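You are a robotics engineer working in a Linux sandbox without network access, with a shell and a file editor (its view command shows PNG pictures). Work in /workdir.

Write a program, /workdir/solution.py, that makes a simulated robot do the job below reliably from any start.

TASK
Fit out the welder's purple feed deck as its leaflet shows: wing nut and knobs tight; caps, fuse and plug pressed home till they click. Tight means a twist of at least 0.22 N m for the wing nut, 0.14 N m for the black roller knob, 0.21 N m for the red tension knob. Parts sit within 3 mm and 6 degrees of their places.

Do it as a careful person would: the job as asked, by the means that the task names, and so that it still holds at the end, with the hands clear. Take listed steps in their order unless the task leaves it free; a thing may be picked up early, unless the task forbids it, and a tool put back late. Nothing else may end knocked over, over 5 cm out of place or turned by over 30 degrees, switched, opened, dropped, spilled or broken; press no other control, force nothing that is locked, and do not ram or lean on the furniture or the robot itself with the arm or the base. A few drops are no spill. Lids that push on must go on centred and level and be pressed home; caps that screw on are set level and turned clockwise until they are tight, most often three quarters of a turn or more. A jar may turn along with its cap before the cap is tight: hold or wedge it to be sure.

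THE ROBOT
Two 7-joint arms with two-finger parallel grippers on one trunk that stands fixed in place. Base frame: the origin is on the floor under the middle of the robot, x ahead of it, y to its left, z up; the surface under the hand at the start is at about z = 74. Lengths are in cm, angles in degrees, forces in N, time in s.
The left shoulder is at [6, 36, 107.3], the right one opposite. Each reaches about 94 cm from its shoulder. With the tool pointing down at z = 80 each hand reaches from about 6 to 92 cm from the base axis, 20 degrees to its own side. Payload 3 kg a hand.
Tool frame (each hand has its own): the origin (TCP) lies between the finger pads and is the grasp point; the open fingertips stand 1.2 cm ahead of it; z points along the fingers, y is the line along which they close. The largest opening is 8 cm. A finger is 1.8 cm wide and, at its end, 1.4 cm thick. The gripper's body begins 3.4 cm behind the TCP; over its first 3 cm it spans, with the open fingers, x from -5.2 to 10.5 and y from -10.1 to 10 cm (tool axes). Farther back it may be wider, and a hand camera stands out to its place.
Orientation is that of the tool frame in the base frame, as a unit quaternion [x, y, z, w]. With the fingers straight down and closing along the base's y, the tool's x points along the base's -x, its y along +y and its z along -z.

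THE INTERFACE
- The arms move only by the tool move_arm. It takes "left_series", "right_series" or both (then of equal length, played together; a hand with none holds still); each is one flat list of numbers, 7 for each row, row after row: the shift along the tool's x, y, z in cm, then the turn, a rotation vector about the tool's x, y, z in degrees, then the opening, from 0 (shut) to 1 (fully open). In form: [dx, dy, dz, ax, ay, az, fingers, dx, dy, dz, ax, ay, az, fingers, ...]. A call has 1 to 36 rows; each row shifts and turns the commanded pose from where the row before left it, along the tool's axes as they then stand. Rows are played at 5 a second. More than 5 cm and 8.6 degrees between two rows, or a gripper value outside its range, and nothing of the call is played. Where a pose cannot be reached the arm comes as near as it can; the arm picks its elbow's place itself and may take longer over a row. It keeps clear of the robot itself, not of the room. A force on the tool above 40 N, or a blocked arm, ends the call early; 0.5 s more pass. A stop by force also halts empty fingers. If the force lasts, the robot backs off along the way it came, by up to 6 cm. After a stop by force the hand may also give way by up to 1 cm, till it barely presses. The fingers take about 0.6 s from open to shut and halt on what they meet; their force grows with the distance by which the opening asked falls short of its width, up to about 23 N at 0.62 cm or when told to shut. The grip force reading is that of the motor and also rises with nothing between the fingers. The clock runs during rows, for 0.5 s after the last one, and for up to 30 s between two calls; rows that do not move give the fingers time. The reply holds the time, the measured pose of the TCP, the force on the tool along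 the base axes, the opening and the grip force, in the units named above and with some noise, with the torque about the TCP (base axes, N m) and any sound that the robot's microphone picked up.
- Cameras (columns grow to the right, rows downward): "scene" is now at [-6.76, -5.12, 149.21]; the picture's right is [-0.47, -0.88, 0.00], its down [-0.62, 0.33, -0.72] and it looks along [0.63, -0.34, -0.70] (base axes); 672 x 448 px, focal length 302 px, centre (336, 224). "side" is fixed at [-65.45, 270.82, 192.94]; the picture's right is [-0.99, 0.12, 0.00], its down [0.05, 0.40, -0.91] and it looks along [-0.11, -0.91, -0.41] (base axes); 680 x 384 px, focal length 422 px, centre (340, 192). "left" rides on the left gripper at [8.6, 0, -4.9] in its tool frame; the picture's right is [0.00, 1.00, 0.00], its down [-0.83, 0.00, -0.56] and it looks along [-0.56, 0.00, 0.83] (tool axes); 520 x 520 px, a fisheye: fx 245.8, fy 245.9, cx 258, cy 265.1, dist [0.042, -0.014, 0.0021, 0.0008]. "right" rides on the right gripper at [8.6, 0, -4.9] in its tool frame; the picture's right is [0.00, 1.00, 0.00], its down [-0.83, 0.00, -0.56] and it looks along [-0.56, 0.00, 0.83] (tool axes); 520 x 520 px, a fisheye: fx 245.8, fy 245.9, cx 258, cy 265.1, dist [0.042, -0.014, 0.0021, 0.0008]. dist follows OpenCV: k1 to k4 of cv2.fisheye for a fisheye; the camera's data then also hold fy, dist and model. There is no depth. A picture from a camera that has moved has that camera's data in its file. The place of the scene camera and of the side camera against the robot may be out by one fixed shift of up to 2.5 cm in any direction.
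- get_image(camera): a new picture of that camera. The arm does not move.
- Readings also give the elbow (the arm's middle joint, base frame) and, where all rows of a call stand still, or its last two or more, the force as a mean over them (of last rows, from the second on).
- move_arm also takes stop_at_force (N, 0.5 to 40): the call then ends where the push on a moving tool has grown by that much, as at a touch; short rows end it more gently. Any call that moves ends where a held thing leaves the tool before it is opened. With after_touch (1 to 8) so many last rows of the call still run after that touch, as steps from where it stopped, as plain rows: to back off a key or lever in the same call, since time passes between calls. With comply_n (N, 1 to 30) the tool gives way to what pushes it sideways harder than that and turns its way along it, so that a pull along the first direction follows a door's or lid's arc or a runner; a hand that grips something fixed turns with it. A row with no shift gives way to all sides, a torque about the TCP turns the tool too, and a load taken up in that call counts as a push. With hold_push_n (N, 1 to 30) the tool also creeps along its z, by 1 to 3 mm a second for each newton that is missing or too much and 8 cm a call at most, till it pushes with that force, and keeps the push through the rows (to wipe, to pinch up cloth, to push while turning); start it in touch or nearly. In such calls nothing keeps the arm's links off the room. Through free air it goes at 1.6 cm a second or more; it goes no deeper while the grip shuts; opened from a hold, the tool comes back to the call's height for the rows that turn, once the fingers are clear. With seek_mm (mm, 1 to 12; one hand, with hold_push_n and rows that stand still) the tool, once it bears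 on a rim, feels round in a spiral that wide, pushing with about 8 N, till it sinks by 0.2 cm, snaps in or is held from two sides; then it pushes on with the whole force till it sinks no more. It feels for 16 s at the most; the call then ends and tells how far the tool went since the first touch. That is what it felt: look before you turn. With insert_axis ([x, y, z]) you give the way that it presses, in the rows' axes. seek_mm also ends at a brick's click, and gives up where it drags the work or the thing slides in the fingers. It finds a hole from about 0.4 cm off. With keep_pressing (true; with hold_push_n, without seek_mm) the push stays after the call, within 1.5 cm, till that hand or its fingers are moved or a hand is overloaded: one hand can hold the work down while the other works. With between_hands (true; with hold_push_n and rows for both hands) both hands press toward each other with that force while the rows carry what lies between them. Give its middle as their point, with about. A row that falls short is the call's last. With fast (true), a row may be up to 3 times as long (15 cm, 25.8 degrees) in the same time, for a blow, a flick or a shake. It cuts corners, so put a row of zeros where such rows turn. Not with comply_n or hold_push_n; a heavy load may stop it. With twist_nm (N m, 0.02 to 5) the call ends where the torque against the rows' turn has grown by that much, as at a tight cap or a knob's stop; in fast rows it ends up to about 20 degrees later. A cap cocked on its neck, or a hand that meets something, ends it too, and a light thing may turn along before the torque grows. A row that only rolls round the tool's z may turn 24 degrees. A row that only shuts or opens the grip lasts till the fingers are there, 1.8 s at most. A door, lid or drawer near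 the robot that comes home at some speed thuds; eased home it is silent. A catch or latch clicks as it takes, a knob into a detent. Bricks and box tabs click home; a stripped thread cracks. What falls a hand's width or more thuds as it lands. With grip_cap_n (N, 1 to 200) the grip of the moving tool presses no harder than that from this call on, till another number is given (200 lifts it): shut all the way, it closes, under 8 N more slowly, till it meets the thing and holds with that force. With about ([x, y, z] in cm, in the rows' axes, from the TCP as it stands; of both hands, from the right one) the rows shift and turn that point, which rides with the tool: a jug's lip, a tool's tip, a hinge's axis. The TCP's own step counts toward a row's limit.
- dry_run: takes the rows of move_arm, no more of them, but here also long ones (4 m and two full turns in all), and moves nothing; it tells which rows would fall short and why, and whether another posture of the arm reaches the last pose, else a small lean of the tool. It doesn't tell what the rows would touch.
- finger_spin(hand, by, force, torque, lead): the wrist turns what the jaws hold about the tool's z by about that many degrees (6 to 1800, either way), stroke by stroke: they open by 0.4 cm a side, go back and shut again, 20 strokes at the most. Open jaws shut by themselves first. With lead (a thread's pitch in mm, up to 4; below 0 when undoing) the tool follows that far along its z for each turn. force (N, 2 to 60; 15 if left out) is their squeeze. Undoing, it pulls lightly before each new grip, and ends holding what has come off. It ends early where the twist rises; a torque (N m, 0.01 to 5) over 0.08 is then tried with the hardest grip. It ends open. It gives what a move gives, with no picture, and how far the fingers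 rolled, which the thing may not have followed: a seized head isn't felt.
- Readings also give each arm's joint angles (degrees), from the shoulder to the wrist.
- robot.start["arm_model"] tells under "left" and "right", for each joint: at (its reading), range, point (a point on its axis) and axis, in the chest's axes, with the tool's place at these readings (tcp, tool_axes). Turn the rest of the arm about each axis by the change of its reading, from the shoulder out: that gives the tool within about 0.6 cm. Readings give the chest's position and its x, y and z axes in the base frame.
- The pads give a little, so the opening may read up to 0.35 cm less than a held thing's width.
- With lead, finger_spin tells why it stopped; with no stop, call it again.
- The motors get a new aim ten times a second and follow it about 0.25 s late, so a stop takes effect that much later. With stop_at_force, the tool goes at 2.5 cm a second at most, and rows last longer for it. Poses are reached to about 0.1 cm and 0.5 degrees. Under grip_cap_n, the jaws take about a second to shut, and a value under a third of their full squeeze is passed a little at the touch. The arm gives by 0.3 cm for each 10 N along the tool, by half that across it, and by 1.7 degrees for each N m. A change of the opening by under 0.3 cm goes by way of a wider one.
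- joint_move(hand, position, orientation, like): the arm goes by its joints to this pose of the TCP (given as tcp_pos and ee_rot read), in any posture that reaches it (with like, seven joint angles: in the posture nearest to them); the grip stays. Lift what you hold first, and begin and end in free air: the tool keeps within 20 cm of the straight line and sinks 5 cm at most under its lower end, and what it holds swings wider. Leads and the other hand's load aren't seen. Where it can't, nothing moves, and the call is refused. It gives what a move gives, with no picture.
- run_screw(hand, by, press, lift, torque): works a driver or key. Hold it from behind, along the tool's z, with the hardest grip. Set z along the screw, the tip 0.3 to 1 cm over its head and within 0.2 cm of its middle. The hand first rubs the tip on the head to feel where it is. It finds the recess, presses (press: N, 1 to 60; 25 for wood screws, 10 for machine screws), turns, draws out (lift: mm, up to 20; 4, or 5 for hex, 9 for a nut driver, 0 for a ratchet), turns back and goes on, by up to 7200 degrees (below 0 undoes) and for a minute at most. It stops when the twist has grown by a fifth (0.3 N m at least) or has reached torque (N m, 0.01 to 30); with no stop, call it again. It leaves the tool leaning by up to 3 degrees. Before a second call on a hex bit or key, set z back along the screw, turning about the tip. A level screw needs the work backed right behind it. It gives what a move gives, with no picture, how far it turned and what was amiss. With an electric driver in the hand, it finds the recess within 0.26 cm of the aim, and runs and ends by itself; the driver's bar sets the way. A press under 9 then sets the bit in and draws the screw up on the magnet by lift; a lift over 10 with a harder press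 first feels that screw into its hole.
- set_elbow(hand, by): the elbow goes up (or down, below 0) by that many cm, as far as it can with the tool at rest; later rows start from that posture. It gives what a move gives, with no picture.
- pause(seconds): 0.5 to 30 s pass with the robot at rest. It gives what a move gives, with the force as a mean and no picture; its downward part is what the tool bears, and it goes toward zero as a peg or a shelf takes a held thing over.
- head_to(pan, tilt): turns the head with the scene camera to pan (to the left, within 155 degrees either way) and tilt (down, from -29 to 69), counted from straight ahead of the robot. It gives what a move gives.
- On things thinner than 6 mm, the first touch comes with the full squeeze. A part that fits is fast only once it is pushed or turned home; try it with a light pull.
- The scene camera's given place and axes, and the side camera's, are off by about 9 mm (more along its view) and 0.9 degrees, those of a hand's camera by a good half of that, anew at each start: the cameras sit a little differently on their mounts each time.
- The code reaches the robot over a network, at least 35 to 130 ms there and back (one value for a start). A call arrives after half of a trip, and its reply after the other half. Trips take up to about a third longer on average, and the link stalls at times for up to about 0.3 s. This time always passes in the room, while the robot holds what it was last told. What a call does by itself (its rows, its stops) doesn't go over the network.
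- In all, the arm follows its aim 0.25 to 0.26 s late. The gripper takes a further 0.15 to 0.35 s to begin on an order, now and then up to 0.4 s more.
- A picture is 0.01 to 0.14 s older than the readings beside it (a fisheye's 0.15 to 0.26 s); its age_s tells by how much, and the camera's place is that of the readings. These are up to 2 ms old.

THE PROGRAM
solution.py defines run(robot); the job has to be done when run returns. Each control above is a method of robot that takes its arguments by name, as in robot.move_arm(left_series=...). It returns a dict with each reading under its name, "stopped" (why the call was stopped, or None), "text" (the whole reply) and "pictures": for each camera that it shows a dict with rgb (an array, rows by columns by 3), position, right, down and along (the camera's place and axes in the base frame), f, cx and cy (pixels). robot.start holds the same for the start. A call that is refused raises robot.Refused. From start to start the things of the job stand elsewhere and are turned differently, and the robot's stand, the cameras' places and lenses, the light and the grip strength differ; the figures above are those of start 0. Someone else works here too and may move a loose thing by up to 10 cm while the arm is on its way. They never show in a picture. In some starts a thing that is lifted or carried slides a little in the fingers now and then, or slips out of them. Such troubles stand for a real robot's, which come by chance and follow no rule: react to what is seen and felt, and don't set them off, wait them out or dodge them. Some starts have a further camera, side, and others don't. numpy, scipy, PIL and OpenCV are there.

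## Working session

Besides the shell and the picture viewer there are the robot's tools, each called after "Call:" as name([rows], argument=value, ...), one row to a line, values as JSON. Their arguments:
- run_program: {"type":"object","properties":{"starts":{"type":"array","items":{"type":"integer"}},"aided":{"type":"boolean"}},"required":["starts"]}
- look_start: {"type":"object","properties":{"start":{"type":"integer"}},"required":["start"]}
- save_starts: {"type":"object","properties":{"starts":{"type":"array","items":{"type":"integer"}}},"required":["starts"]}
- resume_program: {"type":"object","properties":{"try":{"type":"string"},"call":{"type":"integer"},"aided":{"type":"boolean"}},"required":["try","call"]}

Start 0 reads:
time: 0.0
left_tcp_pos: [52.43, -2.38, 110.03]
left_ee_rot: [0.0, 1.0, 0.0, 0.0]
left_contact_force: [0.1, -0.4, -0.6]
left_ft_torque: [0.01, -0.02, 0.01]
left_width: 8.02
left_finger_force: 0.1
left_joint angles: [33.2, 8.4, 6.8, 103.5, -1.1, 68.1, 40.3]
left_elbow: [16.12, 28.1, 137.51]
right_tcp_pos: [48.42, -44.05, 107.14]
right_ee_rot: [0.0, 1.0, 0.0, 0.0]
right_contact_force: [0.3, 0.0, 0.1]
right_ft_torque: [0.01, 0.0, 0.01]
right_width: 7.99
right_finger_force: 0.1
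right_joint angles: [-10.8, -20.0, 0.1, 139.8, 0.0, 60.2, -10.8]
right_elbow: [3.25, -35.27, 139.7]
chest position: [0.0, -0.01, 107.29]
chest axes: [[1.0, 0.0004, 0.0], [-0.0004, 1.0, 0.0], [0.0, 0.0, 1.0]]
head pan, tilt: [-27.9, 44.1]
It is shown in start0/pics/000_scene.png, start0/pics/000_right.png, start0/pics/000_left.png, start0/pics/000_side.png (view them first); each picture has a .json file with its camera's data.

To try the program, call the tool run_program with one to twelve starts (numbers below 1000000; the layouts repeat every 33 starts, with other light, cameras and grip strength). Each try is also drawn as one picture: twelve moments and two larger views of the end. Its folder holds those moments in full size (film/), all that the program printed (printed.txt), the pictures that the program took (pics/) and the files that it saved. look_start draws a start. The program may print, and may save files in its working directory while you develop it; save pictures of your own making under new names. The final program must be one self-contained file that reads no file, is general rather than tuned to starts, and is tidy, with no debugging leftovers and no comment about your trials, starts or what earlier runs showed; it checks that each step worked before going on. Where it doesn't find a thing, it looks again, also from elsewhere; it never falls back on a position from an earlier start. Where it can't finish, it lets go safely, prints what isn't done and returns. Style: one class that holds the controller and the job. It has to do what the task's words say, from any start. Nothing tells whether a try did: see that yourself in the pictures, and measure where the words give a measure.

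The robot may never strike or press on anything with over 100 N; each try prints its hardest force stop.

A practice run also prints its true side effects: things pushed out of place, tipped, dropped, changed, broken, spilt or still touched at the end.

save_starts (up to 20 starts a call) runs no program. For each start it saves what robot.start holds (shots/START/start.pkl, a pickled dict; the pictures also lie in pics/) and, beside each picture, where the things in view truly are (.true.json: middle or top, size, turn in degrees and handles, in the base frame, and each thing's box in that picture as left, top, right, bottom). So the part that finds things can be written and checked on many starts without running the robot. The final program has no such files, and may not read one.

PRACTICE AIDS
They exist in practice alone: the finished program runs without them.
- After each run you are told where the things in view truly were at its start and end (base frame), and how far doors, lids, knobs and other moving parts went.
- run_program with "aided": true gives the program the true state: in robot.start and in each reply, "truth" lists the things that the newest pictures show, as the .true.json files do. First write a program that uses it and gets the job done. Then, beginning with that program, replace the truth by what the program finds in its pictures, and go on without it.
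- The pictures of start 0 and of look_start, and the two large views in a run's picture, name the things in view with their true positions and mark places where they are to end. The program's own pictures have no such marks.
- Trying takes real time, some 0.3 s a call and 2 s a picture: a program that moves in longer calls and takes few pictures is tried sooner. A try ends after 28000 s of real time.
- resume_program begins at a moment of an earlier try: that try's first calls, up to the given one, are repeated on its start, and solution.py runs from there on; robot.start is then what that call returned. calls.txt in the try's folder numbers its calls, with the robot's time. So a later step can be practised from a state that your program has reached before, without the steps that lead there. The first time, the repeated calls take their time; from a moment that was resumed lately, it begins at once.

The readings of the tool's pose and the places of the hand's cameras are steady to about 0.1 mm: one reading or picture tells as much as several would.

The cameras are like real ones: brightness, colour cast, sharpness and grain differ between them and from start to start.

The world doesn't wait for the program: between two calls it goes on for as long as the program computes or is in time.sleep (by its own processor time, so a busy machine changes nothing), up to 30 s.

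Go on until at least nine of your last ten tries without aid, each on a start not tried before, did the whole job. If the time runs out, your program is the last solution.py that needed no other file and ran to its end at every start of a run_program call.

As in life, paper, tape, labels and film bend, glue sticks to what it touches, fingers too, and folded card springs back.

```bash
cd /workdir; ls -laR . | head -60; for f in start0/pics/*.json; do echo $f; cat $f; echo; done; nproc; free -g; python3 -c "import cv2, scipy, numpy; print(cv2.__version__, scipy.__version__, numpy.__version__)"; pip list 2>/dev/null
```

```text
.:
total 16
drwxr-xr-x  4 agent agent 4096 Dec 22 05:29 .
drwxr-xr-x 22 root  root  4096 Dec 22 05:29 ..
drwxr-xr-x  2 agent agent 4096 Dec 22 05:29 pics
drwxr-xr-x  3 agent agent 4096 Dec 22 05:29 start0

./pics:
total 8
drwxr-xr-x 2 agent agent 4096 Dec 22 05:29 .
drwxr-xr-x 4 agent agent 4096 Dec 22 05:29 ..

./start0:
total 12
drwxr-xr-x 3 agent agent 4096 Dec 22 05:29 .
drwxr-xr-x 4 agent agent 4096 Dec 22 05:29 ..
drwxr-xr-x 2 agent agent 4096 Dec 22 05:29 pics

./start0/pics:
total 1480
drwxr-xr-x 2 agent agent   4096 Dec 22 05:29 .
drwxr-xr-x 3 agent agent   4096 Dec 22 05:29 ..
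-rw-r--r-- 1 agent agent    267 Jan  1  1970 000_left.json
-rw-r--r-- 1 agent agent 363126 Jan  1  1970 000_left.png
-rw-r--r-- 1 agent agent    269 Jan  1  1970 000_right.json
-rw-r--r-- 1 agent agent 339718 Jan  1  1970 000_right.png
-rw-r--r-- 1 agent agent    193 Jan  1  1970 000_scene.json
-rw-r--r-- 1 agent agent 411274 Jan  1  1970 000_scene.png
-rw-r--r-- 1 agent agent    197 Jan  1  1970 000_side.json
-rw-r--r-- 1 agent agent 371028 Jan  1  1970 000_side.png
start0/pics/000_left.json
{"position": [43.88, -2.29, 114.99], "right": [-0.0016, 1.0, 0.0019], "down": [0.8267, 0.0002, 0.5627], "along": [0.5627, 0.0025, -0.8267], "f": 245.8, "cx": 258.0, "cy": 265.1, "fy": 245.9, "dist": [0.042, -0.014, 0.0021, 0.0008], "model": "fisheye", "age_s": 0.248}
start0/pics/000_right.json
{"position": [39.82, -44.09, 112.08], "right": [-0.0011, 1.0, 0.0019], "down": [0.8265, -0.0001, 0.5629], "along": [0.5629, 0.0021, -0.8265], "f": 245.8, "cx": 258.0, "cy": 265.1, "fy": 245.9, "dist": [0.042, -0.014, 0.0021, 0.0008], "model": "fisheye", "age_s": 0.189}
start0/pics/000_scene.json
{"position": [-6.76, -5.12, 149.21], "right": [-0.468, -0.8837, 0.0], "down": [-0.6151, 0.3257, -0.718], "along": [0.6345, -0.336, -0.696], "f": 301.8, "cx": 336.0, "cy": 224.0, "age_s": 0.042}
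start0/pics/000_side.json
{"position": [-65.45, 270.82, 192.94], "right": [-0.9934, 0.115, 0.0], "down": [0.0467, 0.4037, -0.9137], "along": [-0.1051, -0.9076, -0.4064], "f": 421.9, "cx": 340.0, "cy": 192.0, "age_s": 0.112}
2
               total        used        free      shared  buff/cache   available
Mem:               3           0           3           0           0           3
Swap:              0           0           0
4.12.0 1.16.1 2.3.5
```

View /workdir/start0/pics/000_scene.png

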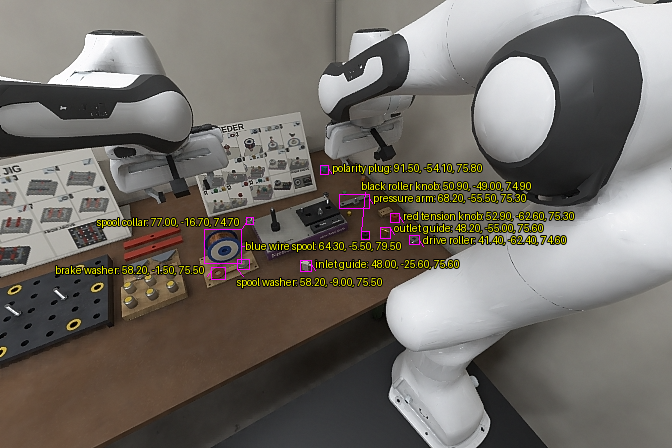

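View /workdir/start0/pics/000_right.png

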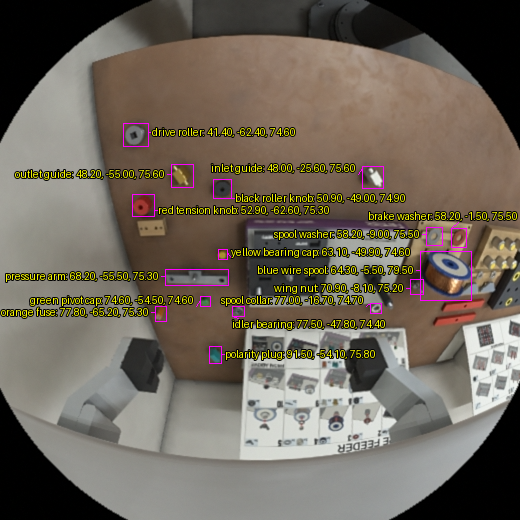

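View /workdir/start0/pics/000_left.png

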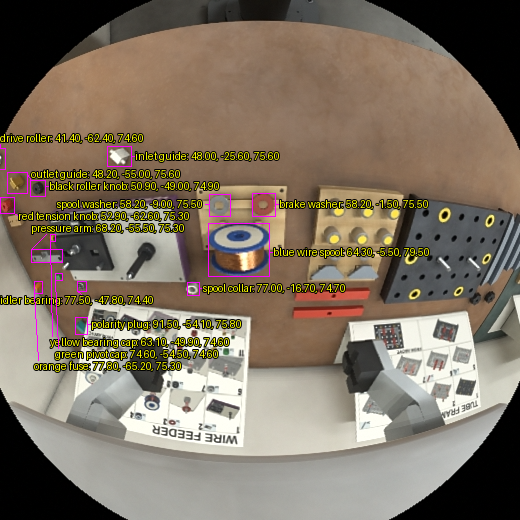

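View /workdir/start0/pics/000_side.png

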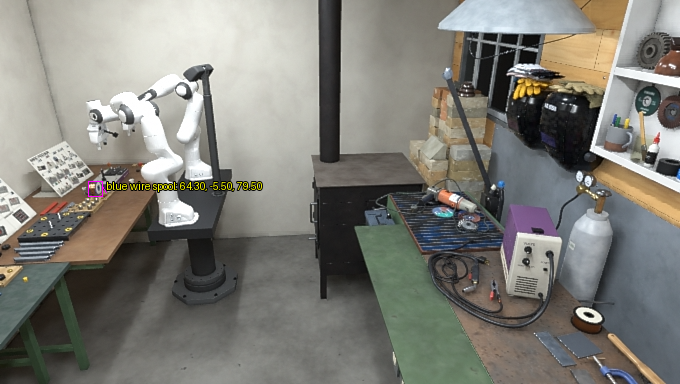

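Call:
save_starts(starts=[0,1,2,3,4,5,6,7,8,9,10,11,12,13,14,15,16,17,18,19])

```text
shots/0: start.pkl, pics/000_scene.true.json, pics/000_right.true.json, pics/000_left.true.json, pics/000_side.true.json
shots/1: start.pkl, pics/000_scene.true.json, pics/000_right.true.json, pics/000_left.true.json, pics/000_side.true.json
shots/2: start.pkl, pics/000_scene.true.json, pics/000_right.true.json, pics/000_left.true.json, pics/000_side.true.json
shots/3: start.pkl, pics/000_scene.true.json, pics/000_right.true.json, pics/000_left.true.json, pics/000_side.true.json
shots/4: start.pkl, pics/000_scene.true.json, pics/000_right.true.json, pics/000_left.true.json, pics/000_side.true.json
shots/5: start.pkl, pics/000_scene.true.json, pics/000_right.true.json, pics/000_left.true.json, pics/000_side.true.json
shots/6: start.pkl, pics/000_scene.true.json, pics/000_right.true.json, pics/000_left.true.json, pics/000_side.true.json
shots/7: start.pkl, pics/000_scene.true.json, pics/000_right.true.json, pics/000_left.true.json, pics/000_side.true.json
shots/8: start.pkl, pics/000_scene.true.json, pics/000_right.true.json, pics/000_left.true.json, pics/000_side.true.json
shots/9: start.pkl, pics/000_scene.true.json, pics/000_right.true.json, pics/000_left.true.json, pics/000_side.true.json
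shots/10: start.pkl, pics/000_scene.true.json, pics/000_right.true.json, pics/000_left.true.json, pics/000_side.true.json
shots/11: start.pkl, pics/000_scene.true.json, pics/000_right.true.json, pics/000_left.true.json, pics/000_side.true.json
shots/12: start.pkl, pics/000_scene.true.json, pics/000_right.true.json, pics/000_left.true.json, pics/000_side.true.json
shots/13: start.pkl, pics/000_scene.true.json, pics/000_right.true.json, pics/000_left.true.json, pics/000_side.true.json
shots/14: start.pkl, pics/000_scene.true.json, pics/000_right.true.json, pics/000_left.true.json, pics/000_side.true.json
shots/15: start.pkl, pics/000_scene.true.json, pics/000_right.true.json, pics/000_left.true.json, pics/000_side.true.json
shots/16: start.pkl, pics/000_scene.true.json, pics/000_right.true.json, pics/000_left.true.json, pics/000_side.true.json
shots/17: start.pkl, pics/000_scene.true.json, pics/000_right.true.json, pics/000_left.true.json, pics/000_side.true.json
shots/18: start.pkl, pics/000_scene.true.json, pics/000_right.true.json, pics/000_left.true.json, pics/000_side.true.json
shots/19: start.pkl, pics/000_scene.true.json, pics/000_right.true.json, pics/000_left.true.json, pics/000_side.true.json
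```

Call:
look_start(start=1)

```text
time: 0.0
left_tcp_pos: [48.5, 1.76, 109.9]
left_ee_rot: [0.0, 1.0, 0.0, 0.0]
left_contact_force: [0.6, 0.3, -0.3]
left_ft_torque: [0.01, 0.02, -0.05]
left_width: 7.97
left_finger_force: 0.0
left_joint angles: [30.4, -1.5, 8.4, 116.1, 0.2, 65.4, 38.7]
left_elbow: [11.74, 31.37, 139.16]
right_tcp_pos: [39.01, -35.48, 101.32]
right_ee_rot: [-0.001, 1.0, 0.0, 0.0]
right_contact_force: [-0.7, 0.3, 0.5]
right_ft_torque: [0.01, 0.01, -0.01]
right_width: 7.99
right_finger_force: 0.1
right_joint angles: [-1.6, -35.8, 2.6, 161.5, 1.9, 54.3, -0.6]
right_elbow: [-5.76, -35.05, 137.59]
chest position: [0.01, -0.01, 107.31]
chest axes: [[1.0, 0.0004, 0.0], [-0.0004, 1.0, 0.0], [0.0, 0.0, 1.0]]
head pan, tilt: [-17.0, 48.9]
pictures: runs/002_start1/pics/000_scene.png, runs/002_start1/pics/000_right.png, runs/002_start1/pics/000_left.png, runs/002_start1/pics/000_side.png
```

```bash
cd /workdir; ls -R shots/0; for c in scene right left side; do echo $c; cat shots/0/pics/000_$c.true.json; echo; done; python3 -c "
import pickle
s=pickle.load(open('shots/0/start.pkl','rb'))
for k,v in s.items():
    if k!='pictures': print(k, repr(v)[:3000])
    else:
        for c,p in v.items(): print(c, {a:(b if a!='rgb' else b.shape) for a,b in p.items()})
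"
```

```text
shots/0:
pics
start.pkl

shots/0/pics:
000_left.json
000_left.png
000_left.true.json
000_right.json
000_right.png
000_right.true.json
000_scene.json
000_scene.png
000_scene.true.json
000_side.json
000_side.png
000_side.true.json
scene
{"time_s": 0.0, "things": [{"name": "brake washer", "centre": [58.2, -1.5, 75.5], "size": [4.0, 4.0, 0.4], "yaw": -90.0, "tilt": 0, "foot_top_z": [75.3, 75.7], "box": [211, 267, 225, 279]}, {"name": "blue wire spool", "centre": [64.3, -5.5, 79.5], "size": [9.8, 9.8, 4.4], "yaw": -90.0, "tilt": 90, "foot_top_z": [74.6, 84.4], "box": [204, 229, 241, 263]}, {"name": "spool washer", "centre": [58.2, -9.0, 75.5], "size": [3.6, 3.6, 0.4], "yaw": -90.0, "tilt": 0, "foot_top_z": [75.3, 75.7], "box": [237, 259, 249, 269]}, {"name": "spool collar", "centre": [77.0, -16.7, 74.7], "size": [2.4, 2.4, 1.4], "yaw": -9.0, "tilt": 0, "foot_top_z": [74.0, 75.4], "box": [246, 217, 253, 224]}, {"name": "drive roller", "centre": [41.4, -62.4, 74.6], "size": [3.0, 3.0, 1.2], "yaw": 101.0, "tilt": 0, "foot_top_z": [74.0, 75.2], "box": [409, 235, 419, 244]}, {"name": "inlet guide", "centre": [48.0, -25.6, 75.6], "size": [3.4, 1.3, 3.3], "yaw": 41.0, "tilt": 0, "foot_top_z": [74.0, 77.3], "box": [300, 260, 311, 271]}, {"name": "outlet guide", "centre": [48.2, -55.0, 75.6], "size": [3.4, 1.3, 3.3], "yaw": -150.0, "tilt": 0, "foot_top_z": [74.0, 77.3], "box": [380, 227, 390, 238]}, {"name": "pressure arm", "centre": [68.2, -55.5, 75.3], "size": [12.2, 3.1, 2.7], "yaw": -91.0, "tilt": 0, "foot_top_z": [74.0, 76.7], "box": [339, 194, 369, 208]}, {"name": "idler bearing", "centre": [77.5, -47.8, 74.4], "size": [2.4, 2.4, 0.8], "yaw": -38.0, "tilt": 0, "foot_top_z": [74.0, 74.8]}, {"name": "wing nut", "centre": [70.9, -8.1, 75.2], "size": [4.6, 2.2, 2.4],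 "yaw": 57.0, "tilt": 0, "foot_top_z": [74.0, 76.4]}, {"name": "black roller knob", "centre": [50.9, -49.0, 74.9], "size": [2.6, 2.6, 1.8], "yaw": -81.0, "tilt": 0, "foot_top_z": [74.0, 75.8], "box": [361, 231, 369, 239]}, {"name": "yellow bearing cap", "centre": [63.1, -49.9, 74.6], "size": [1.4, 1.4, 1.3], "yaw": -176.0, "tilt": 0, "foot_top_z": [74.0, 75.3]}, {"name": "green pivot cap", "centre": [74.6, -54.5, 74.6], "size": [1.7, 1.7, 1.3], "yaw": -170.0, "tilt": 0, "foot_top_z": [74.0, 75.3]}, {"name": "red tension knob", "centre": [52.9, -62.6, 75.3], "size": [2.8, 2.8, 2.6], "yaw": -44.0, "tilt": 0, "foot_top_z": [74.0, 76.6], "box": [390, 213, 399, 222]}, {"name": "orange fuse", "centre": [77.8, -65.2, 75.3], "size": [1.6, 1.2, 2.7], "yaw": -35.0, "tilt": 0, "foot_top_z": [74.0, 76.7]}, {"name": "polarity plug", "centre": [91.5, -54.1, 75.8], "size": [3.2, 1.4, 3.6], "yaw": 25.0, "tilt": 0, "foot_top_z": [74.0, 77.6], "box": [320, 165, 328, 174]}]}
right
{"time_s": 0.0, "things": [{"name": "brake washer", "centre": [58.2, -1.5, 75.5], "size": [4.0, 4.0, 0.4], "yaw": -90.0, "tilt": 0, "foot_top_z": [75.3, 75.7], "box": [451, 228, 466, 247]}, {"name": "blue wire spool", "centre": [64.3, -5.5, 79.5], "size": [9.8, 9.8, 4.4], "yaw": -90.0, "tilt": 90, "foot_top_z": [74.6, 84.4], "box": [420, 251, 471, 300]}, {"name": "spool washer", "centre": [58.2, -9.0, 75.5], "size": [3.6, 3.6, 0.4], "yaw": -90.0, "tilt": 0, "foot_top_z": [75.3, 75.7], "box": [426, 227, 442, 245]}, {"name": "spool collar", "centre": [77.0, -16.7, 74.7], "size": [2.4, 2.4, 1.4], "yaw": -9.0, "tilt": 0, "foot_top_z": [74.0, 75.4], "box": [370, 303, 381, 313]}, {"name": "drive roller", "centre": [41.4, -62.4, 74.6], "size": [3.0, 3.0, 1.2], "yaw": 101.0, "tilt": 0, "foot_top_z": [74.0, 75.2], "box":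 [123, 123, 148, 146]}, {"name": "inlet guide", "centre": [48.0, -25.6, 75.6], "size": [3.4, 1.3, 3.3], "yaw": 41.0, "tilt": 0, "foot_top_z": [74.0, 77.3], "box": [362, 166, 383, 188]}, {"name": "outlet guide", "centre": [48.2, -55.0, 75.6], "size": [3.4, 1.3, 3.3], "yaw": -150.0, "tilt": 0, "foot_top_z": [74.0, 77.3], "box": [171, 164, 193, 187]}, {"name": "pressure arm", "centre": [68.2, -55.5, 75.3], "size": [12.2, 3.1, 2.7], "yaw": -91.0, "tilt": 0, "foot_top_z": [74.0, 76.7], "box": [165, 269, 228, 285]}, {"name": "idler bearing", "centre": [77.5, -47.8, 74.4], "size": [2.4, 2.4, 0.8], "yaw": -38.0, "tilt": 0, "foot_top_z": [74.0, 74.8], "box": [232, 306, 244, 316]}, {"name": "wing nut", "centre": [70.9, -8.1, 75.2], "size": [4.6, 2.2, 2.4], "yaw": 57.0, "tilt": 0, "foot_top_z": [74.0, 76.4], "box": [410, 279, 423, 294]}, {"name": "black roller knob", "centre": [50.9, -49.0, 74.9], "size": [2.6, 2.6, 1.8], "yaw": -81.0, "tilt": 0, "foot_top_z": [74.0, 75.8], "box": [213, 179, 231, 198]}, {"name": "yellow bearing cap", "centre": [63.1, -49.9, 74.6], "size": [1.4, 1.4, 1.3], "yaw": -176.0, "tilt": 0, "foot_top_z": [74.0, 75.3], "box": [218, 249, 227, 259]}, {"name": "green pivot cap", "centre": [74.6, -54.5, 74.6], "size": [1.7, 1.7, 1.3], "yaw": -170.0, "tilt": 0, "foot_top_z": [74.0, 75.3], "box": [200, 296, 210, 306]}, {"name": "red tension knob", "centre": [52.9, -62.6, 75.3], "size": [2.8, 2.8, 2.6], "yaw": -44.0, "tilt": 0, "foot_top_z": [74.0, 76.6], "box": [132, 194, 154, 216]}, {"name": "orange fuse", "centre": [77.8, -65.2, 75.3], "size": [1.6, 1.2, 2.7], "yaw": -35.0, "tilt": 0, "foot_top_z": [74.0, 76.7], "box": [155, 306, 166, 321]}, {"name": "polarity plug", "centre": [91.5, -54.1, 75.8], "size": [3.2, 1.4, 3.6], "yaw": 25.0, "tilt": 0, "foot_top_z": [74.0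, 77.6], "box": [209, 346, 221, 363]}]}
left
{"time_s": 0.0, "things": [{"name": "brake washer", "centre": [58.2, -1.5, 75.5], "size": [4.0, 4.0, 0.4], "yaw": -90.0, "tilt": 0, "foot_top_z": [75.3, 75.7], "box": [252, 193, 275, 216]}, {"name": "blue wire spool", "centre": [64.3, -5.5, 79.5], "size": [9.8, 9.8, 4.4], "yaw": -90.0, "tilt": 90, "foot_top_z": [74.6, 84.4], "box": [208, 223, 269, 276]}, {"name": "spool washer", "centre": [58.2, -9.0, 75.5], "size": [3.6, 3.6, 0.4], "yaw": -90.0, "tilt": 0, "foot_top_z": [75.3, 75.7], "box": [209, 194, 230, 216]}, {"name": "spool collar", "centre": [77.0, -16.7, 74.7], "size": [2.4, 2.4, 1.4], "yaw": -9.0, "tilt": 0, "foot_top_z": [74.0, 75.4], "box": [187, 282, 199, 295]}, {"name": "drive roller", "centre": [41.4, -62.4, 74.6], "size": [3.0, 3.0, 1.2], "yaw": 101.0, "tilt": 0, "foot_top_z": [74.0, 75.2], "box": [-11, 148, 5, 169]}, {"name": "inlet guide", "centre": [48.0, -25.6, 75.6], "size": [3.4, 1.3, 3.3], "yaw": 41.0, "tilt": 0, "foot_top_z": [74.0, 77.3], "box": [107, 146, 131, 166]}, {"name": "outlet guide", "centre": [48.2, -55.0, 75.6], "size": [3.4, 1.3, 3.3], "yaw": -150.0, "tilt": 0, "foot_top_z": [74.0, 77.3], "box": [7, 172, 27, 193]}, {"name": "pressure arm", "centre": [68.2, -55.5, 75.3], "size": [12.2, 3.1, 2.7], "yaw": -91.0, "tilt": 0, "foot_top_z": [74.0, 76.7], "box": [31, 249, 62, 262]}, {"name": "idler bearing", "centre": [77.5, -47.8, 74.4], "size": [2.4, 2.4, 0.8], "yaw": -38.0, "tilt": 0, "foot_top_z": [74.0, 74.8], "box": [77, 281, 86, 291]}, {"name": "wing nut", "centre": [70.9, -8.1, 75.2], "size": [4.6, 2.2, 2.4], "yaw": 57.0, "tilt": 0, "foot_top_z": [74.0, 76.4]}, {"name": "black roller knob", "centre": [50.9, -49.0, 74.9], "size": [2.6, 2.6, 1.8], "yaw": -81.0, "tilt": 0, "foot_top_z": [74.0,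 75.8], "box": [30, 180, 45, 196]}, {"name": "yellow bearing cap", "centre": [63.1, -49.9, 74.6], "size": [1.4, 1.4, 1.3], "yaw": -176.0, "tilt": 0, "foot_top_z": [74.0, 75.3], "box": [50, 234, 55, 241]}, {"name": "green pivot cap", "centre": [74.6, -54.5, 74.6], "size": [1.7, 1.7, 1.3], "yaw": -170.0, "tilt": 0, "foot_top_z": [74.0, 75.3], "box": [55, 273, 62, 280]}, {"name": "red tension knob", "centre": [52.9, -62.6, 75.3], "size": [2.8, 2.8, 2.6], "yaw": -44.0, "tilt": 0, "foot_top_z": [74.0, 76.6], "box": [0, 197, 14, 213]}, {"name": "orange fuse", "centre": [77.8, -65.2, 75.3], "size": [1.6, 1.2, 2.7], "yaw": -35.0, "tilt": 0, "foot_top_z": [74.0, 76.7], "box": [34, 281, 42, 293]}, {"name": "polarity plug", "centre": [91.5, -54.1, 75.8], "size": [3.2, 1.4, 3.6], "yaw": 25.0, "tilt": 0, "foot_top_z": [74.0, 77.6], "box": [75, 317, 87, 334]}]}
side
{"time_s": 0.0, "things": [{"name": "brake washer", "centre": [58.2, -1.5, 75.5], "size": [4.0, 4.0, 0.4], "yaw": -90.0, "tilt": 0, "foot_top_z": [75.3, 75.7]}, {"name": "blue wire spool", "centre": [64.3, -5.5, 79.5], "size": [9.8, 9.8, 4.4], "yaw": -90.0, "tilt": 90, "foot_top_z": [74.6, 84.4], "box": [88, 181, 102, 196]}, {"name": "spool washer", "centre": [58.2, -9.0, 75.5], "size": [3.6, 3.6, 0.4], "yaw": -90.0, "tilt": 0, "foot_top_z": [75.3, 75.7]}, {"name": "spool collar", "centre": [77.0, -16.7, 74.7], "size": [2.4, 2.4, 1.4], "yaw": -9.0, "tilt": 0, "foot_top_z": [74.0, 75.4]}, {"name": "drive roller", "centre": [41.4, -62.4, 74.6], "size": [3.0, 3.0, 1.2], "yaw": 101.0, "tilt": 0, "foot_top_z": [74.0, 75.2]}, {"name": "inlet guide", "centre": [48.0, -25.6, 75.6], "size": [3.4, 1.3, 3.3], "yaw": 41.0, "tilt": 0, "foot_top_z": [74.0, 77.3]}, {"name": "outlet guide", "centre": [48.2, -55.0, 75.6], "size": [3.4, 1.3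, 3.3], "yaw": -150.0, "tilt": 0, "foot_top_z": [74.0, 77.3]}, {"name": "pressure arm", "centre": [68.2, -55.5, 75.3], "size": [12.2, 3.1, 2.7], "yaw": -91.0, "tilt": 0, "foot_top_z": [74.0, 76.7]}, {"name": "idler bearing", "centre": [77.5, -47.8, 74.4], "size": [2.4, 2.4, 0.8], "yaw": -38.0, "tilt": 0, "foot_top_z": [74.0, 74.8]}, {"name": "wing nut", "centre": [70.9, -8.1, 75.2], "size": [4.6, 2.2, 2.4], "yaw": 57.0, "tilt": 0, "foot_top_z": [74.0, 76.4]}, {"name": "black roller knob", "centre": [50.9, -49.0, 74.9], "size": [2.6, 2.6, 1.8], "yaw": -81.0, "tilt": 0, "foot_top_z": [74.0, 75.8]}, {"name": "yellow bearing cap", "centre": [63.1, -49.9, 74.6], "size": [1.4, 1.4, 1.3], "yaw": -176.0, "tilt": 0, "foot_top_z": [74.0, 75.3]}, {"name": "green pivot cap", "centre": [74.6, -54.5, 74.6], "size": [1.7, 1.7, 1.3], "yaw": -170.0, "tilt": 0, "foot_top_z": [74.0, 75.3]}, {"name": "red tension knob", "centre": [52.9, -62.6, 75.3], "size": [2.8, 2.8, 2.6], "yaw": -44.0, "tilt": 0, "foot_top_z": [74.0, 76.6]}, {"name": "orange fuse", "centre": [77.8, -65.2, 75.3], "size": [1.6, 1.2, 2.7], "yaw": -35.0, "tilt": 0, "foot_top_z": [74.0, 76.7]}, {"name": "polarity plug", "centre": [91.5, -54.1, 75.8], "size": [3.2, 1.4, 3.6], "yaw": 25.0, "tilt": 0, "foot_top_z": [74.0, 77.6]}]}
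stopped None
text 'time: 0.0\nleft_tcp_pos: [52.43, -2.38, 110.03]\nleft_ee_rot: [0.0, 1.0, 0.0, 0.0]\nleft_contact_force: [0.1, -0.4, -0.6]\nleft_ft_torque: [0.01, -0.02, 0.01]\nleft_width: 8.02\nleft_finger_force: 0.1\nleft_joint angles: [33.2, 8.4, 6.8, 103.5, -1.1, 68.1, 40.3]\nleft_elbow: [16.12, 28.1, 137.51]\nright_tcp_pos: [48.42, -44.05, 107.14]\nright_ee_rot: [0.0, 1.0, 0.0, 0.0]\nright_contact_force: [0.3, 0.0, 0.1]\nright_ft_torque: [0.01, 0.0, 0.01]\nright_width: 7.99\nright_finger_force: 0.1\nright_joint angles: [-10.8, -20.0, 0.1, 139.8, 0.0, 60.2, -10.8]\nright_elbow: [3.25, -35.27, 139.7]\nchest position: [0.0, -0.01, 107.29]\nchest axes: [[1.0, 0.0004, 0.0], [-0.0004, 1.0, 0.0], [0.0, 0.0, 1.0]]\nhead pan, tilt: [-27.9, 44.1]'
time 0.0
left_tcp_pos [52.43, -2.38, 110.03]
left_ee_rot [0.0, 1.0, 0.0, 0.0]
left_contact_force [0.1, -0.4, -0.6]
left_ft_torque [0.01, -0.02, 0.01]
left_width 8.02
left_finger_force 0.1
left_joint angles [33.2, 8.4, 6.8, 103.5, -1.1, 68.1, 40.3]
left_elbow [16.12, 28.1, 137.51]
right_tcp_pos [48.42, -44.05, 107.14]
right_ee_rot [0.0, 1.0, 0.0, 0.0]
right_contact_force [0.3, 0.0, 0.1]
right_ft_torque [0.01, 0.0, 0.01]
right_width 7.99
right_finger_force 0.1
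right_joint angles [-10.8, -20.0, 0.1, 139.8, 0.0, 60.2, -10.8]
right_elbow [3.25, -35.27, 139.7]
chest position [0.0, -0.01, 107.29]
chest axes [[1.0, 0.0004, 0.0], [-0.0004, 1.0, 0.0], [0.0, 0.0, 1.0]]
head pan, tilt [-27.9, 44.1]
scene {'position': array([ -6.76,  -5.12, 149.21]), 'right': array([-0.468 , -0.8837,  0.    ]), 'down': array([-0.6151,  0.3257, -0.718 ]), 'along': array([ 0.6345, -0.336 , -0.696 ]), 'f': 301.8, 'cx': 336.0, 'cy': 224.0, 'age_s': 0.042, 'rgb': (448, 672, 3)}
right {'position': array([ 39.82, -44.09, 112.08]), 'right': array([-0.0011,  1.    ,  0.0019]), 'down': array([ 8.265e-01, -1.000e-04,  5.629e-01]), 'along': array([ 0.5629,  0.0021, -0.8265]), 'f': 245.8, 'cx': 258.0, 'cy': 265.1, 'fy': 245.9, 'dist': array([ 0.042 , -0.014 ,  0.0021,  0.0008]), 'model': 'fisheye', 'age_s': 0.189, 'rgb': (520, 520, 3)}
left {'position': array([ 43.88,  -2.29, 114.99]), 'right': array([-0.0016,  1.    ,  0.0019]), 'down': array([8.267e-01, 2.000e-04, 5.627e-01]), 'along': array([ 0.5627,  0.0025, -0.8267]), 'f': 245.8, 'cx': 258.0, 'cy': 265.1, 'fy': 245.9, 'dist': array([ 0.042 , -0.014 ,  0.0021,  0.0008]), 'model': 'fisheye', 'age_s': 0.248, 'rgb': (520, 520, 3)}
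side {'position': array([-65.45, 270.82, 192.94]), 'right': array([-0.9934,  0.115 ,  0.    ]), 'down': array([ 0.0467,  0.4037, -0.9137]), 'along': array([-0.1051, -0.9076, -0.4064]), 'f': 421.9, 'cx': 340.0, 'cy': 192.0, 'age_s': 0.112, 'rgb': (384, 680, 3)}
arm_model {'left': {'at': [33.17, 8.38, 6.83, 103.54, -1.07, 68.13, 40.35], 'range': [[-164.0, 164.0], [-99.0, 99.0], [-164.0, 164.0], [6.0, 174.0], [-164.0, 164.0], [-33.0, 179.0], [-209.0, 119.0]], 'point': [[6.0, 36.0, 0.0], [6.0, 36.0, 0.0], [9.86, 33.48, 31.26], [16.1, 28.22, 30.07], [45.71, 3.29, 23.43], [45.71, 3.29, 23.43], [52.42, -2.4, 12.73]], 'axis': [[0.0, 0.0, -1.0], [0.5471, 0.8371, 0.0], [-0.122, 0.0798, -0.9893], [0.6417, 0.7668, -0.0173], [-0.7076, 0.6006, 0.3723], [0.6471, 0.7624, 0.0], [-0.0001, 0.0001, 1.0]], 'slides': [False, False, False, False, False, False, False], 'tcp': [52.43, -2.4, 2.73], 'tool_axes': [[-1.0, -0.0004, -0.0001], [-0.0004, 1.0, -0.0001], [0.0001, -0.0001, -1.0]]}, 'right': {'at': [-10.81, -19.96, 0.05, 139.82, 0.02, 60.15, -10.79], 'range': [[-164.0, 164.0], [-99.0, 99.0], [-164.0, 164.0], [6.0, 174.0], [-164.0, 164.0], [-33.0, 179.0], [-209.0, 119.0]], 'point': [[6.0, -36.0, 0.0], [6.0, -36.0, 0.0], [-4.6, -33.98, 29.7], [3.02, -35.42, 32.52], [39.77, -42.41, 20.55], [39.77, -42.41, 20.55], [48.42, -44.06, 9.85]], 'axis': [[0.0, 0.0, 1.0], [0.1876, 0.9823, 0.0], [-0.3353, 0.064, 0.9399], [0.1867, 0.9824, -0.0003], [0.852, -0.1621, -0.4979], [0.1869, 0.9824, 0.0], [-0.0002, 0.0, -1.0]], 'slides': [False, False, False, False, False, False, False], 'tcp': [48.41, -44.06, -0.15], 'tool_axes': [[-1.0, -0.0004, 0.0002], [-0.0004, 1.0, 0.0], [-0.0002, 0.0, -1.0]]}}
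```

View /workdir/runs/002_start1/pics/000_right.png

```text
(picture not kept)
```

View /workdir/runs/002_start1/pics/000_scene.png

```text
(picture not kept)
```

Call:
save_starts(starts=[20,21,22,23,24,25,26,27,28,29,30,31,32])

```text
shots/20: start.pkl, pics/000_scene.true.json, pics/000_right.true.json, pics/000_left.true.json, pics/000_side.true.json
shots/21: start.pkl, pics/000_scene.true.json, pics/000_right.true.json, pics/000_left.true.json, pics/000_side.true.json
shots/22: start.pkl, pics/000_scene.true.json, pics/000_right.true.json, pics/000_left.true.json, pics/000_side.true.json
shots/23: start.pkl, pics/000_scene.true.json, pics/000_right.true.json, pics/000_left.true.json, pics/000_side.true.json
shots/24: start.pkl, pics/000_scene.true.json, pics/000_right.true.json, pics/000_left.true.json, pics/000_side.true.json
shots/25: start.pkl, pics/000_scene.true.json, pics/000_right.true.json, pics/000_left.true.json, pics/000_side.true.json
shots/26: start.pkl, pics/000_scene.true.json, pics/000_right.true.json, pics/000_left.true.json, pics/000_side.true.json
shots/27: start.pkl, pics/000_scene.true.json, pics/000_right.true.json, pics/000_left.true.json, pics/000_side.true.json
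shots/28: start.pkl, pics/000_scene.true.json, pics/000_right.true.json, pics/000_left.true.json, pics/000_side.true.json
shots/29: start.pkl, pics/000_scene.true.json, pics/000_right.true.json, pics/000_left.true.json, pics/000_side.true.json
shots/30: start.pkl, pics/000_scene.true.json, pics/000_right.true.json, pics/000_left.true.json, pics/000_side.true.json
shots/31: start.pkl, pics/000_scene.true.json, pics/000_right.true.json, pics/000_left.true.json, pics/000_side.true.json
shots/32: start.pkl, pics/000_scene.true.json, pics/000_right.true.json, pics/000_left.true.json, pics/000_side.true.json
```

```bash
cd /workdir; cat > tab.py <<'E'
import json,pickle,glob,numpy as np
D={}
for s in range(33):
    try: t=json.load(open(f'shots/{s}/pics/000_scene.true.json'))
    except: continue
    st=pickle.load(open(f'shots/{s}/start.pkl','rb'))
    print(s,st['left_tcp_pos'],st['right_tcp_pos'],st['head pan, tilt'],list(st['pictures']),st['pictures']['right']['f'],st['pictures']['scene']['f'])
    for th in t['things']:
        D.setdefault(th['name'],[]).append((s,th))
for n,l in D.items():
    print(n,len(l), set(tuple(t['size']) for s,t in l), set(t['tilt'] for s,t in l), set(tuple(t['foot_top_z']) for s,t in l))
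    print('   ',' '.join(f"({t['centre'][0]:.0f},{t['centre'][1]:.0f},{t['yaw']:.0f})" for s,t in l))
E
python3 tab.py
```

```text
0 [52.43, -2.38, 110.03] [48.42, -44.05, 107.14] [-27.9, 44.1] ['scene', 'right', 'left', 'side'] 245.8 301.8
1 [48.5, 1.76, 109.9] [39.01, -35.48, 101.32] [-17.0, 48.9] ['scene', 'right', 'left', 'side'] 245.8 269.8
2 [55.96, 1.99, 101.76] [42.56, -33.35, 102.41] [-18.5, 45.5] ['scene', 'right', 'left', 'side'] 245.8 270.3
3 [40.73, 5.23, 109.89] [41.35, -39.63, 104.38] [-10.7, 44.8] ['scene', 'right', 'left', 'side'] 245.8 276.8
4 [48.23, 5.39, 103.52] [41.22, -37.55, 107.72] [-19.9, 45.5] ['scene', 'right', 'left', 'side'] 245.8 270.9
5 [54.4, -3.6, 106.72] [36.5, -42.44, 105.79] [-18.4, 50.3] ['scene', 'right', 'left', 'side'] 245.8 306.2
6 [40.93, 3.32, 108.14] [38.15, -34.73, 109.87] [-12.2, 47.8] ['scene', 'right', 'left', 'side'] 245.8 348.1
7 [40.86, 4.12, 106.77] [40.48, -36.76, 104.85] [-19.5, 46.4] ['scene', 'right', 'left', 'side'] 245.8 256.5
8 [65.27, -0.96, 100.13] [36.68, -44.54, 108.41] [-19.3, 44.5] ['scene', 'right', 'left', 'side'] 245.8 333.1
9 [65.81, 12.45, 108.14] [43.38, -29.18, 99.55] [-5.2, 47.8] ['scene', 'right', 'left', 'side'] 245.8 315.5
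10 [47.85, 7.95, 103.4] [47.25, -35.75, 102.1] [-12.8, 44.2] ['scene', 'right', 'left', 'side'] 245.8 332.2
11 [48.27, 4.89, 103.48] [47.94, -38.43, 108.85] [-14.6, 48.9] ['scene', 'right', 'left', 'side'] 245.8 312.5
12 [40.64, 5.78, 107.62] [45.29, -30.94, 99.82] [-12.5, 46.0] ['scene', 'right', 'left', 'side'] 245.8 252.4
13 [56.38, 12.27, 106.65] [45.12, -40.13, 106.14] [-12.1, 48.1] ['scene', 'right', 'left', 'side'] 245.8 263.7
14 [60.5, 2.6, 104.46] [38.63, -38.69, 106.76] [-16.0, 48.3] ['scene', 'right', 'left', 'side'] 245.8 250.7
15 [40.93, 3.04, 109.88] [42.28, -43.2, 100.29] [-15.8, 48.8] ['scene', 'right', 'left', 'side'] 245.8 264.8
16 [48.22, 5.28, 104.11] [37.94, -37.99, 104.45] [-10.3, 48.2] ['scene', 'right', 'left', 'side'] 245.8 332.9
17 [40.87, 3.91, 109.36] [48.02, -32.97, 100.8] [-14.5, 47.3] ['scene', 'right', 'left', 'side'] 245.8 347.8
18 [47.83, -8.17, 99.73] [40.52, -45.53, 105.48] [-23.9, 47.4] ['scene', 'right', 'left', 'side'] 245.8 280.5
19 [50.92, 15.13, 105.79] [53.71, -32.37, 107.15] [-12.8, 43.4] ['scene', 'right', 'left', 'side'] 245.8 336.9
20 [57.22, -2.42, 103.28] [33.29, -40.64, 110.1] [-9.4, 45.6] ['scene', 'right', 'left', 'side'] 245.8 258.8
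21 [54.83, 10.81, 106.23] [40.35, -34.11, 104.39] [-8.8, 48.0] ['scene', 'right', 'left', 'side'] 245.8 309.1
22 [52.97, 10.93, 104.61] [44.06, -29.77, 107.0] [-10.5, 49.8] ['scene', 'right', 'left', 'side'] 245.8 315.6
23 [40.54, 6.45, 108.16] [40.8, -35.02, 106.83] [-19.8, 46.2] ['scene', 'right', 'left', 'side'] 245.8 271.8
24 [64.87, 14.6, 104.02] [44.67, -28.55, 105.24] [-13.3, 47.6] ['scene', 'right', 'left', 'side'] 245.8 262.6
25 [48.04, 6.87, 103.2] [52.39, -40.68, 103.46] [-16.5, 46.5] ['scene', 'right', 'left', 'side'] 245.8 313.8
26 [67.81, 2.43, 102.94] [49.96, -37.65, 99.52] [-13.4, 47.9] ['scene', 'right', 'left', 'side'] 245.8 328.1
27 [57.25, -0.17, 110.33] [40.33, -40.16, 109.9] [-14.4, 46.3] ['scene', 'right', 'left', 'side'] 245.8 338.3
28 [48.49, 2.02, 100.8] [49.86, -42.03, 104.71] [-7.6, 45.5] ['scene', 'right', 'left', 'side'] 245.8 334.4
29 [51.87, 9.96, 107.12] [37.44, -35.63, 105.9] [-8.2, 46.1] ['scene', 'right', 'left', 'side'] 245.8 311.7
30 [59.78, -2.63, 103.21] [42.17, -47.15, 109.06] [-18.1, 45.5] ['scene', 'right', 'left', 'side'] 245.8 326.2
31 [48.39, -3.35, 103.31] [48.67, -47.34, 100.65] [-27.5, 42.3] ['scene', 'right', 'left', 'side'] 245.8 276.6
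32 [48.37, -3.74, 103.38] [38.16, -43.64, 100.81] [-18.8, 44.7] ['scene', 'right', 'left', 'side'] 245.8 263.8
brake washer 33 {(4.0, 4.0, 0.4)} {0} {(75.3, 75.7)}
    (58,-2,-90) (58,14,-90) (68,8,-90) (63,8,-90) (58,4,-90) (53,8,-90) (53,8,-90) (53,8,-89) (58,-2,-90) (53,8,-90) (63,9,-92) (53,8,-90) (58,14,-90) (53,14,-90) (53,8,-90) (53,8,-90) (63,8,-90) (58,14,-90) (53,-2,-90) (63,14,-90) (58,9,-87) (58,8,-90) (58,14,-90) (53,4,-90) (58,14,-90) (53,8,-90) (53,8,-87) (53,8,-90) (58,14,-90) (63,14,-90) (58,4,-90) (58,8,-90) (53,-2,-90)
blue wire spool 33 {(9.8, 9.8, 4.4)} {90} {(74.6, 84.4)}
    (64,-6,-90) (64,10,-90) (74,4,-90) (69,4,-90) (64,-0,-90) (59,4,-90) (59,4,-90) (59,4,-90) (64,-6,-90) (59,4,-90) (69,4,-90) (59,4,-90) (64,10,-90) (59,10,-90) (59,4,-90) (59,4,-90) (69,4,-90) (64,10,-90) (59,-6,-90) (69,10,-90) (64,4,-90) (64,4,-90) (64,10,-90) (59,-0,-90) (64,10,-90) (59,4,-90) (59,4,-90) (59,4,-90) (64,10,-90) (69,10,-90) (64,-0,-90) (64,4,-90) (59,-6,-90)
spool washer 33 {(3.6, 3.6, 0.4)} {0} {(75.3, 75.7)}
    (58,-9,-90) (58,6,-90) (68,2,-86) (63,2,-89) (58,-4,-92) (53,1,-88) (53,1,-94) (53,2,-90) (58,-9,-90) (53,2,-88) (63,1,-90) (54,2,-93) (59,6,-90) (53,6,-94) (53,1,-91) (54,1,-95) (63,1,-90) (58,6,-90) (53,-7,-87) (64,6,-90) (58,1,-93) (58,3,-78) (58,7,-88) (53,-4,-90) (59,6,-89) (53,1,-90) (53,1,-90) (53,2,-84) (58,8,-84) (63,6,-90) (58,-4,-90) (58,1,-90) (53,-9,-97)
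spool collar 33 {(2.4, 2.4, 1.4)} {0} {(74.0, 75.4)}
    (77,-17,-9) (51,-6,-174) (89,-14,138) (81,6,-126) (74,-4,-118) (68,-2,-123) (80,5,55) (75,-28,46) (80,-26,58) (47,-16,-38) (54,-11,35) (73,-22,58) (52,5,-49) (67,5,-48) (75,3,-179) (38,-11,57) (51,1,-77) (82,-16,51) (73,-18,-56) (82,4,-167) (49,-29,94) (78,-7,35) (77,6,-88) (69,-2,124) (45,10,88) (70,11,153) (75,2,-65) (71,-2,-122) (51,4,-27) (51,-2,57) (70,-4,-170) (51,-22,66) (74,-18,114)
drive roller 33 {(3.0, 3.0, 1.2)} {0} {(74.0, 75.2)}
    (41,-62,101) (48,-43,-128) (89,-40,89) (78,-49,37) (45,-49,13) (43,-16,-126) (74,-30,13) (42,-18,156) (49,-47,-44) (40,-29,162) (55,-33,26) (37,-52,178) (57,-34,-11) (47,-35,157) (74,-49,128) (48,-16,-57) (63,-45,27) (78,-27,82) (44,-43,137) (82,-20,-63) (53,-48,-33) (68,-56,-69) (75,-36,-33) (50,-46,-96) (77,-21,115) (45,-23,-52) (38,-20,-9) (74,-18,3) (77,-27,98) (83,-25,38) (46,-20,-154) (72,-41,-157) (46,-19,116)
inlet guide 33 {(3.4, 1.3, 3.3)} {0} {(74.0, 77.3)}
    (48,-26,41) (79,-35,-81) (76,-38,178) (53,-10,156) (68,-54,-70) (33,-34,-88) (72,-50,57) (76,-46,-86) (82,-64,-9) (72,-10,73) (71,-54,-121) (36,-33,-166) (58,-50,-6) (47,-16,-42) (73,-55,-126) (43,-27,138) (69,-50,-82) (49,-18,153) (92,-55,11) (56,-49,-159) (79,-37,-87) (63,-47,165) (55,-46,28) (64,-54,-122) (84,-27,131) (73,-53,-88) (61,-55,65) (44,-21,-104) (52,-38,162) (78,-38,-60) (69,-61,11) (43,-25,-161) (52,-55,106)
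outlet guide 33 {(3.4, 1.3, 3.3)} {0} {(74.0, 77.3)}
    (48,-55,-150) (62,-41,-32) (73,-51,34) (90,-50,-49) (81,-33,-108) (69,-55,-64) (82,-49,-97) (83,-57,-113) (42,-52,-35) (87,-41,-69) (67,-48,137) (73,-51,163) (82,-40,-96) (73,-36,-117) (62,-54,-26) (60,-55,-152) (56,-45,-113) (48,-29,-152) (55,-55,78) (56,-16,60) (58,-44,-109) (48,-35,5) (51,-19,130) (60,-51,-109) (41,-38,23) (72,-34,108) (72,-38,-6) (42,-49,35) (51,-33,99) (80,-44,77) (76,-61,-171) (81,-48,176) (55,-60,-2)
pressure arm 33 {(12.2, 3.1, 2.7)} {0} {(74.0, 76.7)}
    (68,-56,-91) (71,-40,-90) (62,-51,109) (67,-43,-171) (86,-58,-25) (65,-42,-19) (41,-31,-73) (39,-27,3) (69,-61,104) (70,-48,-101) (82,-34,-87) (75,-35,-86) (49,-20,-78) (65,-46,108) (71,-41,177) (55,-45,-92) (43,-32,-155) (43,-24,0) (74,-35,85) (70,-41,-108) (90,-42,97) (73,-46,-91) (90,-46,-118) (82,-54,111) (46,-18,-85) (65,-48,-93) (57,-43,-51) (58,-44,-72) (66,-46,-100) (49,-38,85) (75,-51,-82) (59,-47,145) (74,-32,92)
idler bearing 33 {(2.4, 2.4, 0.8)} {0} {(74.0, 74.8)}
    (78,-48,-38) (64,-47,-35) (85,-44,176) (50,-30,52) (81,-27,-16) (76,-47,-135) (69,-40,73) (74,-36,-45) (82,-48,121) (42,-16,-177) (72,-40,142) (84,-45,152) (82,-13,-144) (51,-52,101) (80,-50,166) (78,-34,-67) (82,-8,-122) (48,-46,-111) (61,-62,-122) (53,-25,-114) (78,-19,-68) (93,-50,-173) (78,-16,16) (62,-62,149) (70,-35,43) (54,-45,-162) (47,-23,-137) (73,-28,-171) (52,-28,42) (83,-8,-179) (56,-45,-30) (49,-58,12) (45,-32,101)
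wing nut 33 {(4.6, 2.2, 2.4)} {0} {(74.0, 76.4)}
    (71,-8,57) (43,6,95) (53,-19,-101) (78,1,-6) (81,-9,-99) (40,9,-148) (68,13,-137) (78,4,54) (78,-34,120) (73,3,-118) (48,-9,110) (70,10,110) (81,8,48) (74,5,-27) (72,12,-138) (75,0,6) (79,2,-98) (52,-1,116) (71,-11,-85) (81,10,164) (50,-8,-36) (72,7,-143) (39,6,-128) (70,5,15) (46,-2,-17) (73,-20,-127) (74,-17,-175) (68,9,-88) (82,-9,-42) (83,0,41) (84,-3,20) (45,-15,-91) (67,2,-151)
black roller knob 33 {(2.6, 2.6, 1.8)} {0} {(74.0, 75.8)}
    (51,-49,-81) (92,-38,-127) (90,-29,-57) (82,-23,-47) (74,-49,-17) (39,-50,118) (32,-35,85) (41,-43,-140) (81,-43,89) (69,-39,69) (44,-41,-59) (58,-49,51) (76,-40,-167) (42,-22,96) (47,-21,170) (67,-43,-45) (81,-51,-97) (77,-41,32) (39,-52,-15) (80,-37,91) (64,-46,-155) (81,-50,-82) (61,-42,69) (70,-57,-169) (76,-40,26) (39,-32,-165) (89,-46,-170) (92,-48,-57) (60,-35,-119) (77,-52,41) (80,-31,61) (78,-41,124) (72,-53,44)
yellow bearing cap 33 {(1.4, 1.4, 1.3)} {0} {(74.0, 75.3)}
    (63,-50,-176) (78,-28,47) (54,-27,-174) (50,-39,97) (64,-50,-82) (45,-34,-142) (80,-41,-110) (65,-58,12) (64,-60,-71) (71,-24,125) (66,-54,8) (46,-45,-171) (69,-38,9) (54,-39,65) (71,-23,78) (73,-31,151) (83,-25,119) (84,-42,-154) (62,-57,141) (57,-36,-44) (82,-23,158) (56,-48,-114) (63,-35,-154) (39,-28,13) (81,-46,39) (60,-47,-77) (94,-44,163) (42,-34,123) (80,-19,-19) (83,-18,170) (66,-56,24) (51,-18,-88) (65,-63,143)
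green pivot cap 33 {(1.7, 1.7, 1.3)} {0} {(74.0, 75.3)}
    (75,-54,-170) (47,-24,-40) (70,-44,120) (81,-38,11) (81,-40,169) (40,-43,32) (45,-47,12) (47,-53,-77) (60,-50,112) (94,-41,109) (82,-24,-162) (67,-46,-128) (71,-50,-100) (71,-42,169) (35,-32,-140) (68,-51,70) (84,-56,41) (70,-52,40) (65,-49,175) (84,-32,-93) (84,-38,118) (42,-43,21) (39,-43,23) (74,-38,-162) (84,-31,118) (75,-38,-147) (77,-46,-85) (65,-52,20) (79,-49,-100) (68,-45,174) (52,-49,-165) (78,-53,173) (86,-58,-93)
red tension knob 33 {(2.8, 2.8, 2.6)} {0} {(74.0, 76.6)}
    (53,-63,-44) (54,-44,14) (78,-42,-115) (78,-55,147) (46,-23,101) (74,-34,-177) (62,-46,-90) (54,-45,-102) (56,-57,-60) (73,-16,-36) (86,-44,154) (82,-36,117) (75,-48,-71) (73,-47,-126) (52,-43,-70) (64,-49,-81) (81,-43,-149) (83,-46,19) (70,-65,67) (83,-27,149) (81,-10,-113) (80,-25,80) (76,-47,-168) (66,-47,67) (82,-38,109) (49,-44,76) (36,-32,-69) (73,-40,-174) (79,-34,-72) (58,-36,-31) (42,-32,125) (48,-50,121) (58,-56,129)
orange fuse 33 {(1.6, 1.2, 2.7)} {0} {(74.0, 76.7)}
    (78,-65,-35) (66,-51,4) (83,-49,-79) (58,-38,140) (75,-43,90) (87,-40,99) (49,-24,100) (46,-38,123) (77,-66,-22) (45,-31,-70) (82,-53,-26) (46,-40,-40) (76,-30,76) (75,-42,-129) (60,-50,-55) (81,-43,-83) (90,-44,-54) (68,-46,64) (60,-51,-153) (88,-48,-105) (72,-44,174) (90,-43,-50) (78,-11,31) (72,-42,-52) (47,-38,26) (39,-45,-92) (68,-51,49) (36,-32,-25) (55,-45,-167) (71,-50,-74) (79,-15,65) (66,-56,-40) (40,-42,58)
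polarity plug 33 {(3.2, 1.4, 3.6)} {0} {(74.0, 77.6)}
    (92,-54,25) (77,-48,117) (61,-18,-121) (50,-50,-170) (59,-46,53) (51,-48,58) (58,-42,-175) (78,-51,-177) (72,-48,-162) (76,-28,-81) (94,-45,116) (41,-29,-179) (64,-35,67) (37,-38,-56) (60,-44,21) (73,-46,-128) (83,-37,168) (71,-36,-29) (41,-58,18) (61,-37,140) (87,-52,-37) (63,-42,111) (77,-27,-39) (74,-46,-24) (65,-45,109) (74,-47,38) (45,-35,-88) (84,-54,-30) (79,-42,-164) (75,-43,-40) (48,-40,160) (43,-42,-39) (64,-55,64)
```

```bash
cd /workdir; mkdir -p v; python3 -c "
from PIL import Image
im=Image.open('shots/0/pics/000_right.png').crop((100,100,500,470)).resize((1200,1110),Image.LANCZOS).rotate(180); im.save('v/a.png')
im=Image.open('shots/0/pics/000_scene.png').crop((160,80,440,300)).resize((1120,880),Image.LANCZOS); im.save('v/b.png')
"
```

```text
(no output)
```

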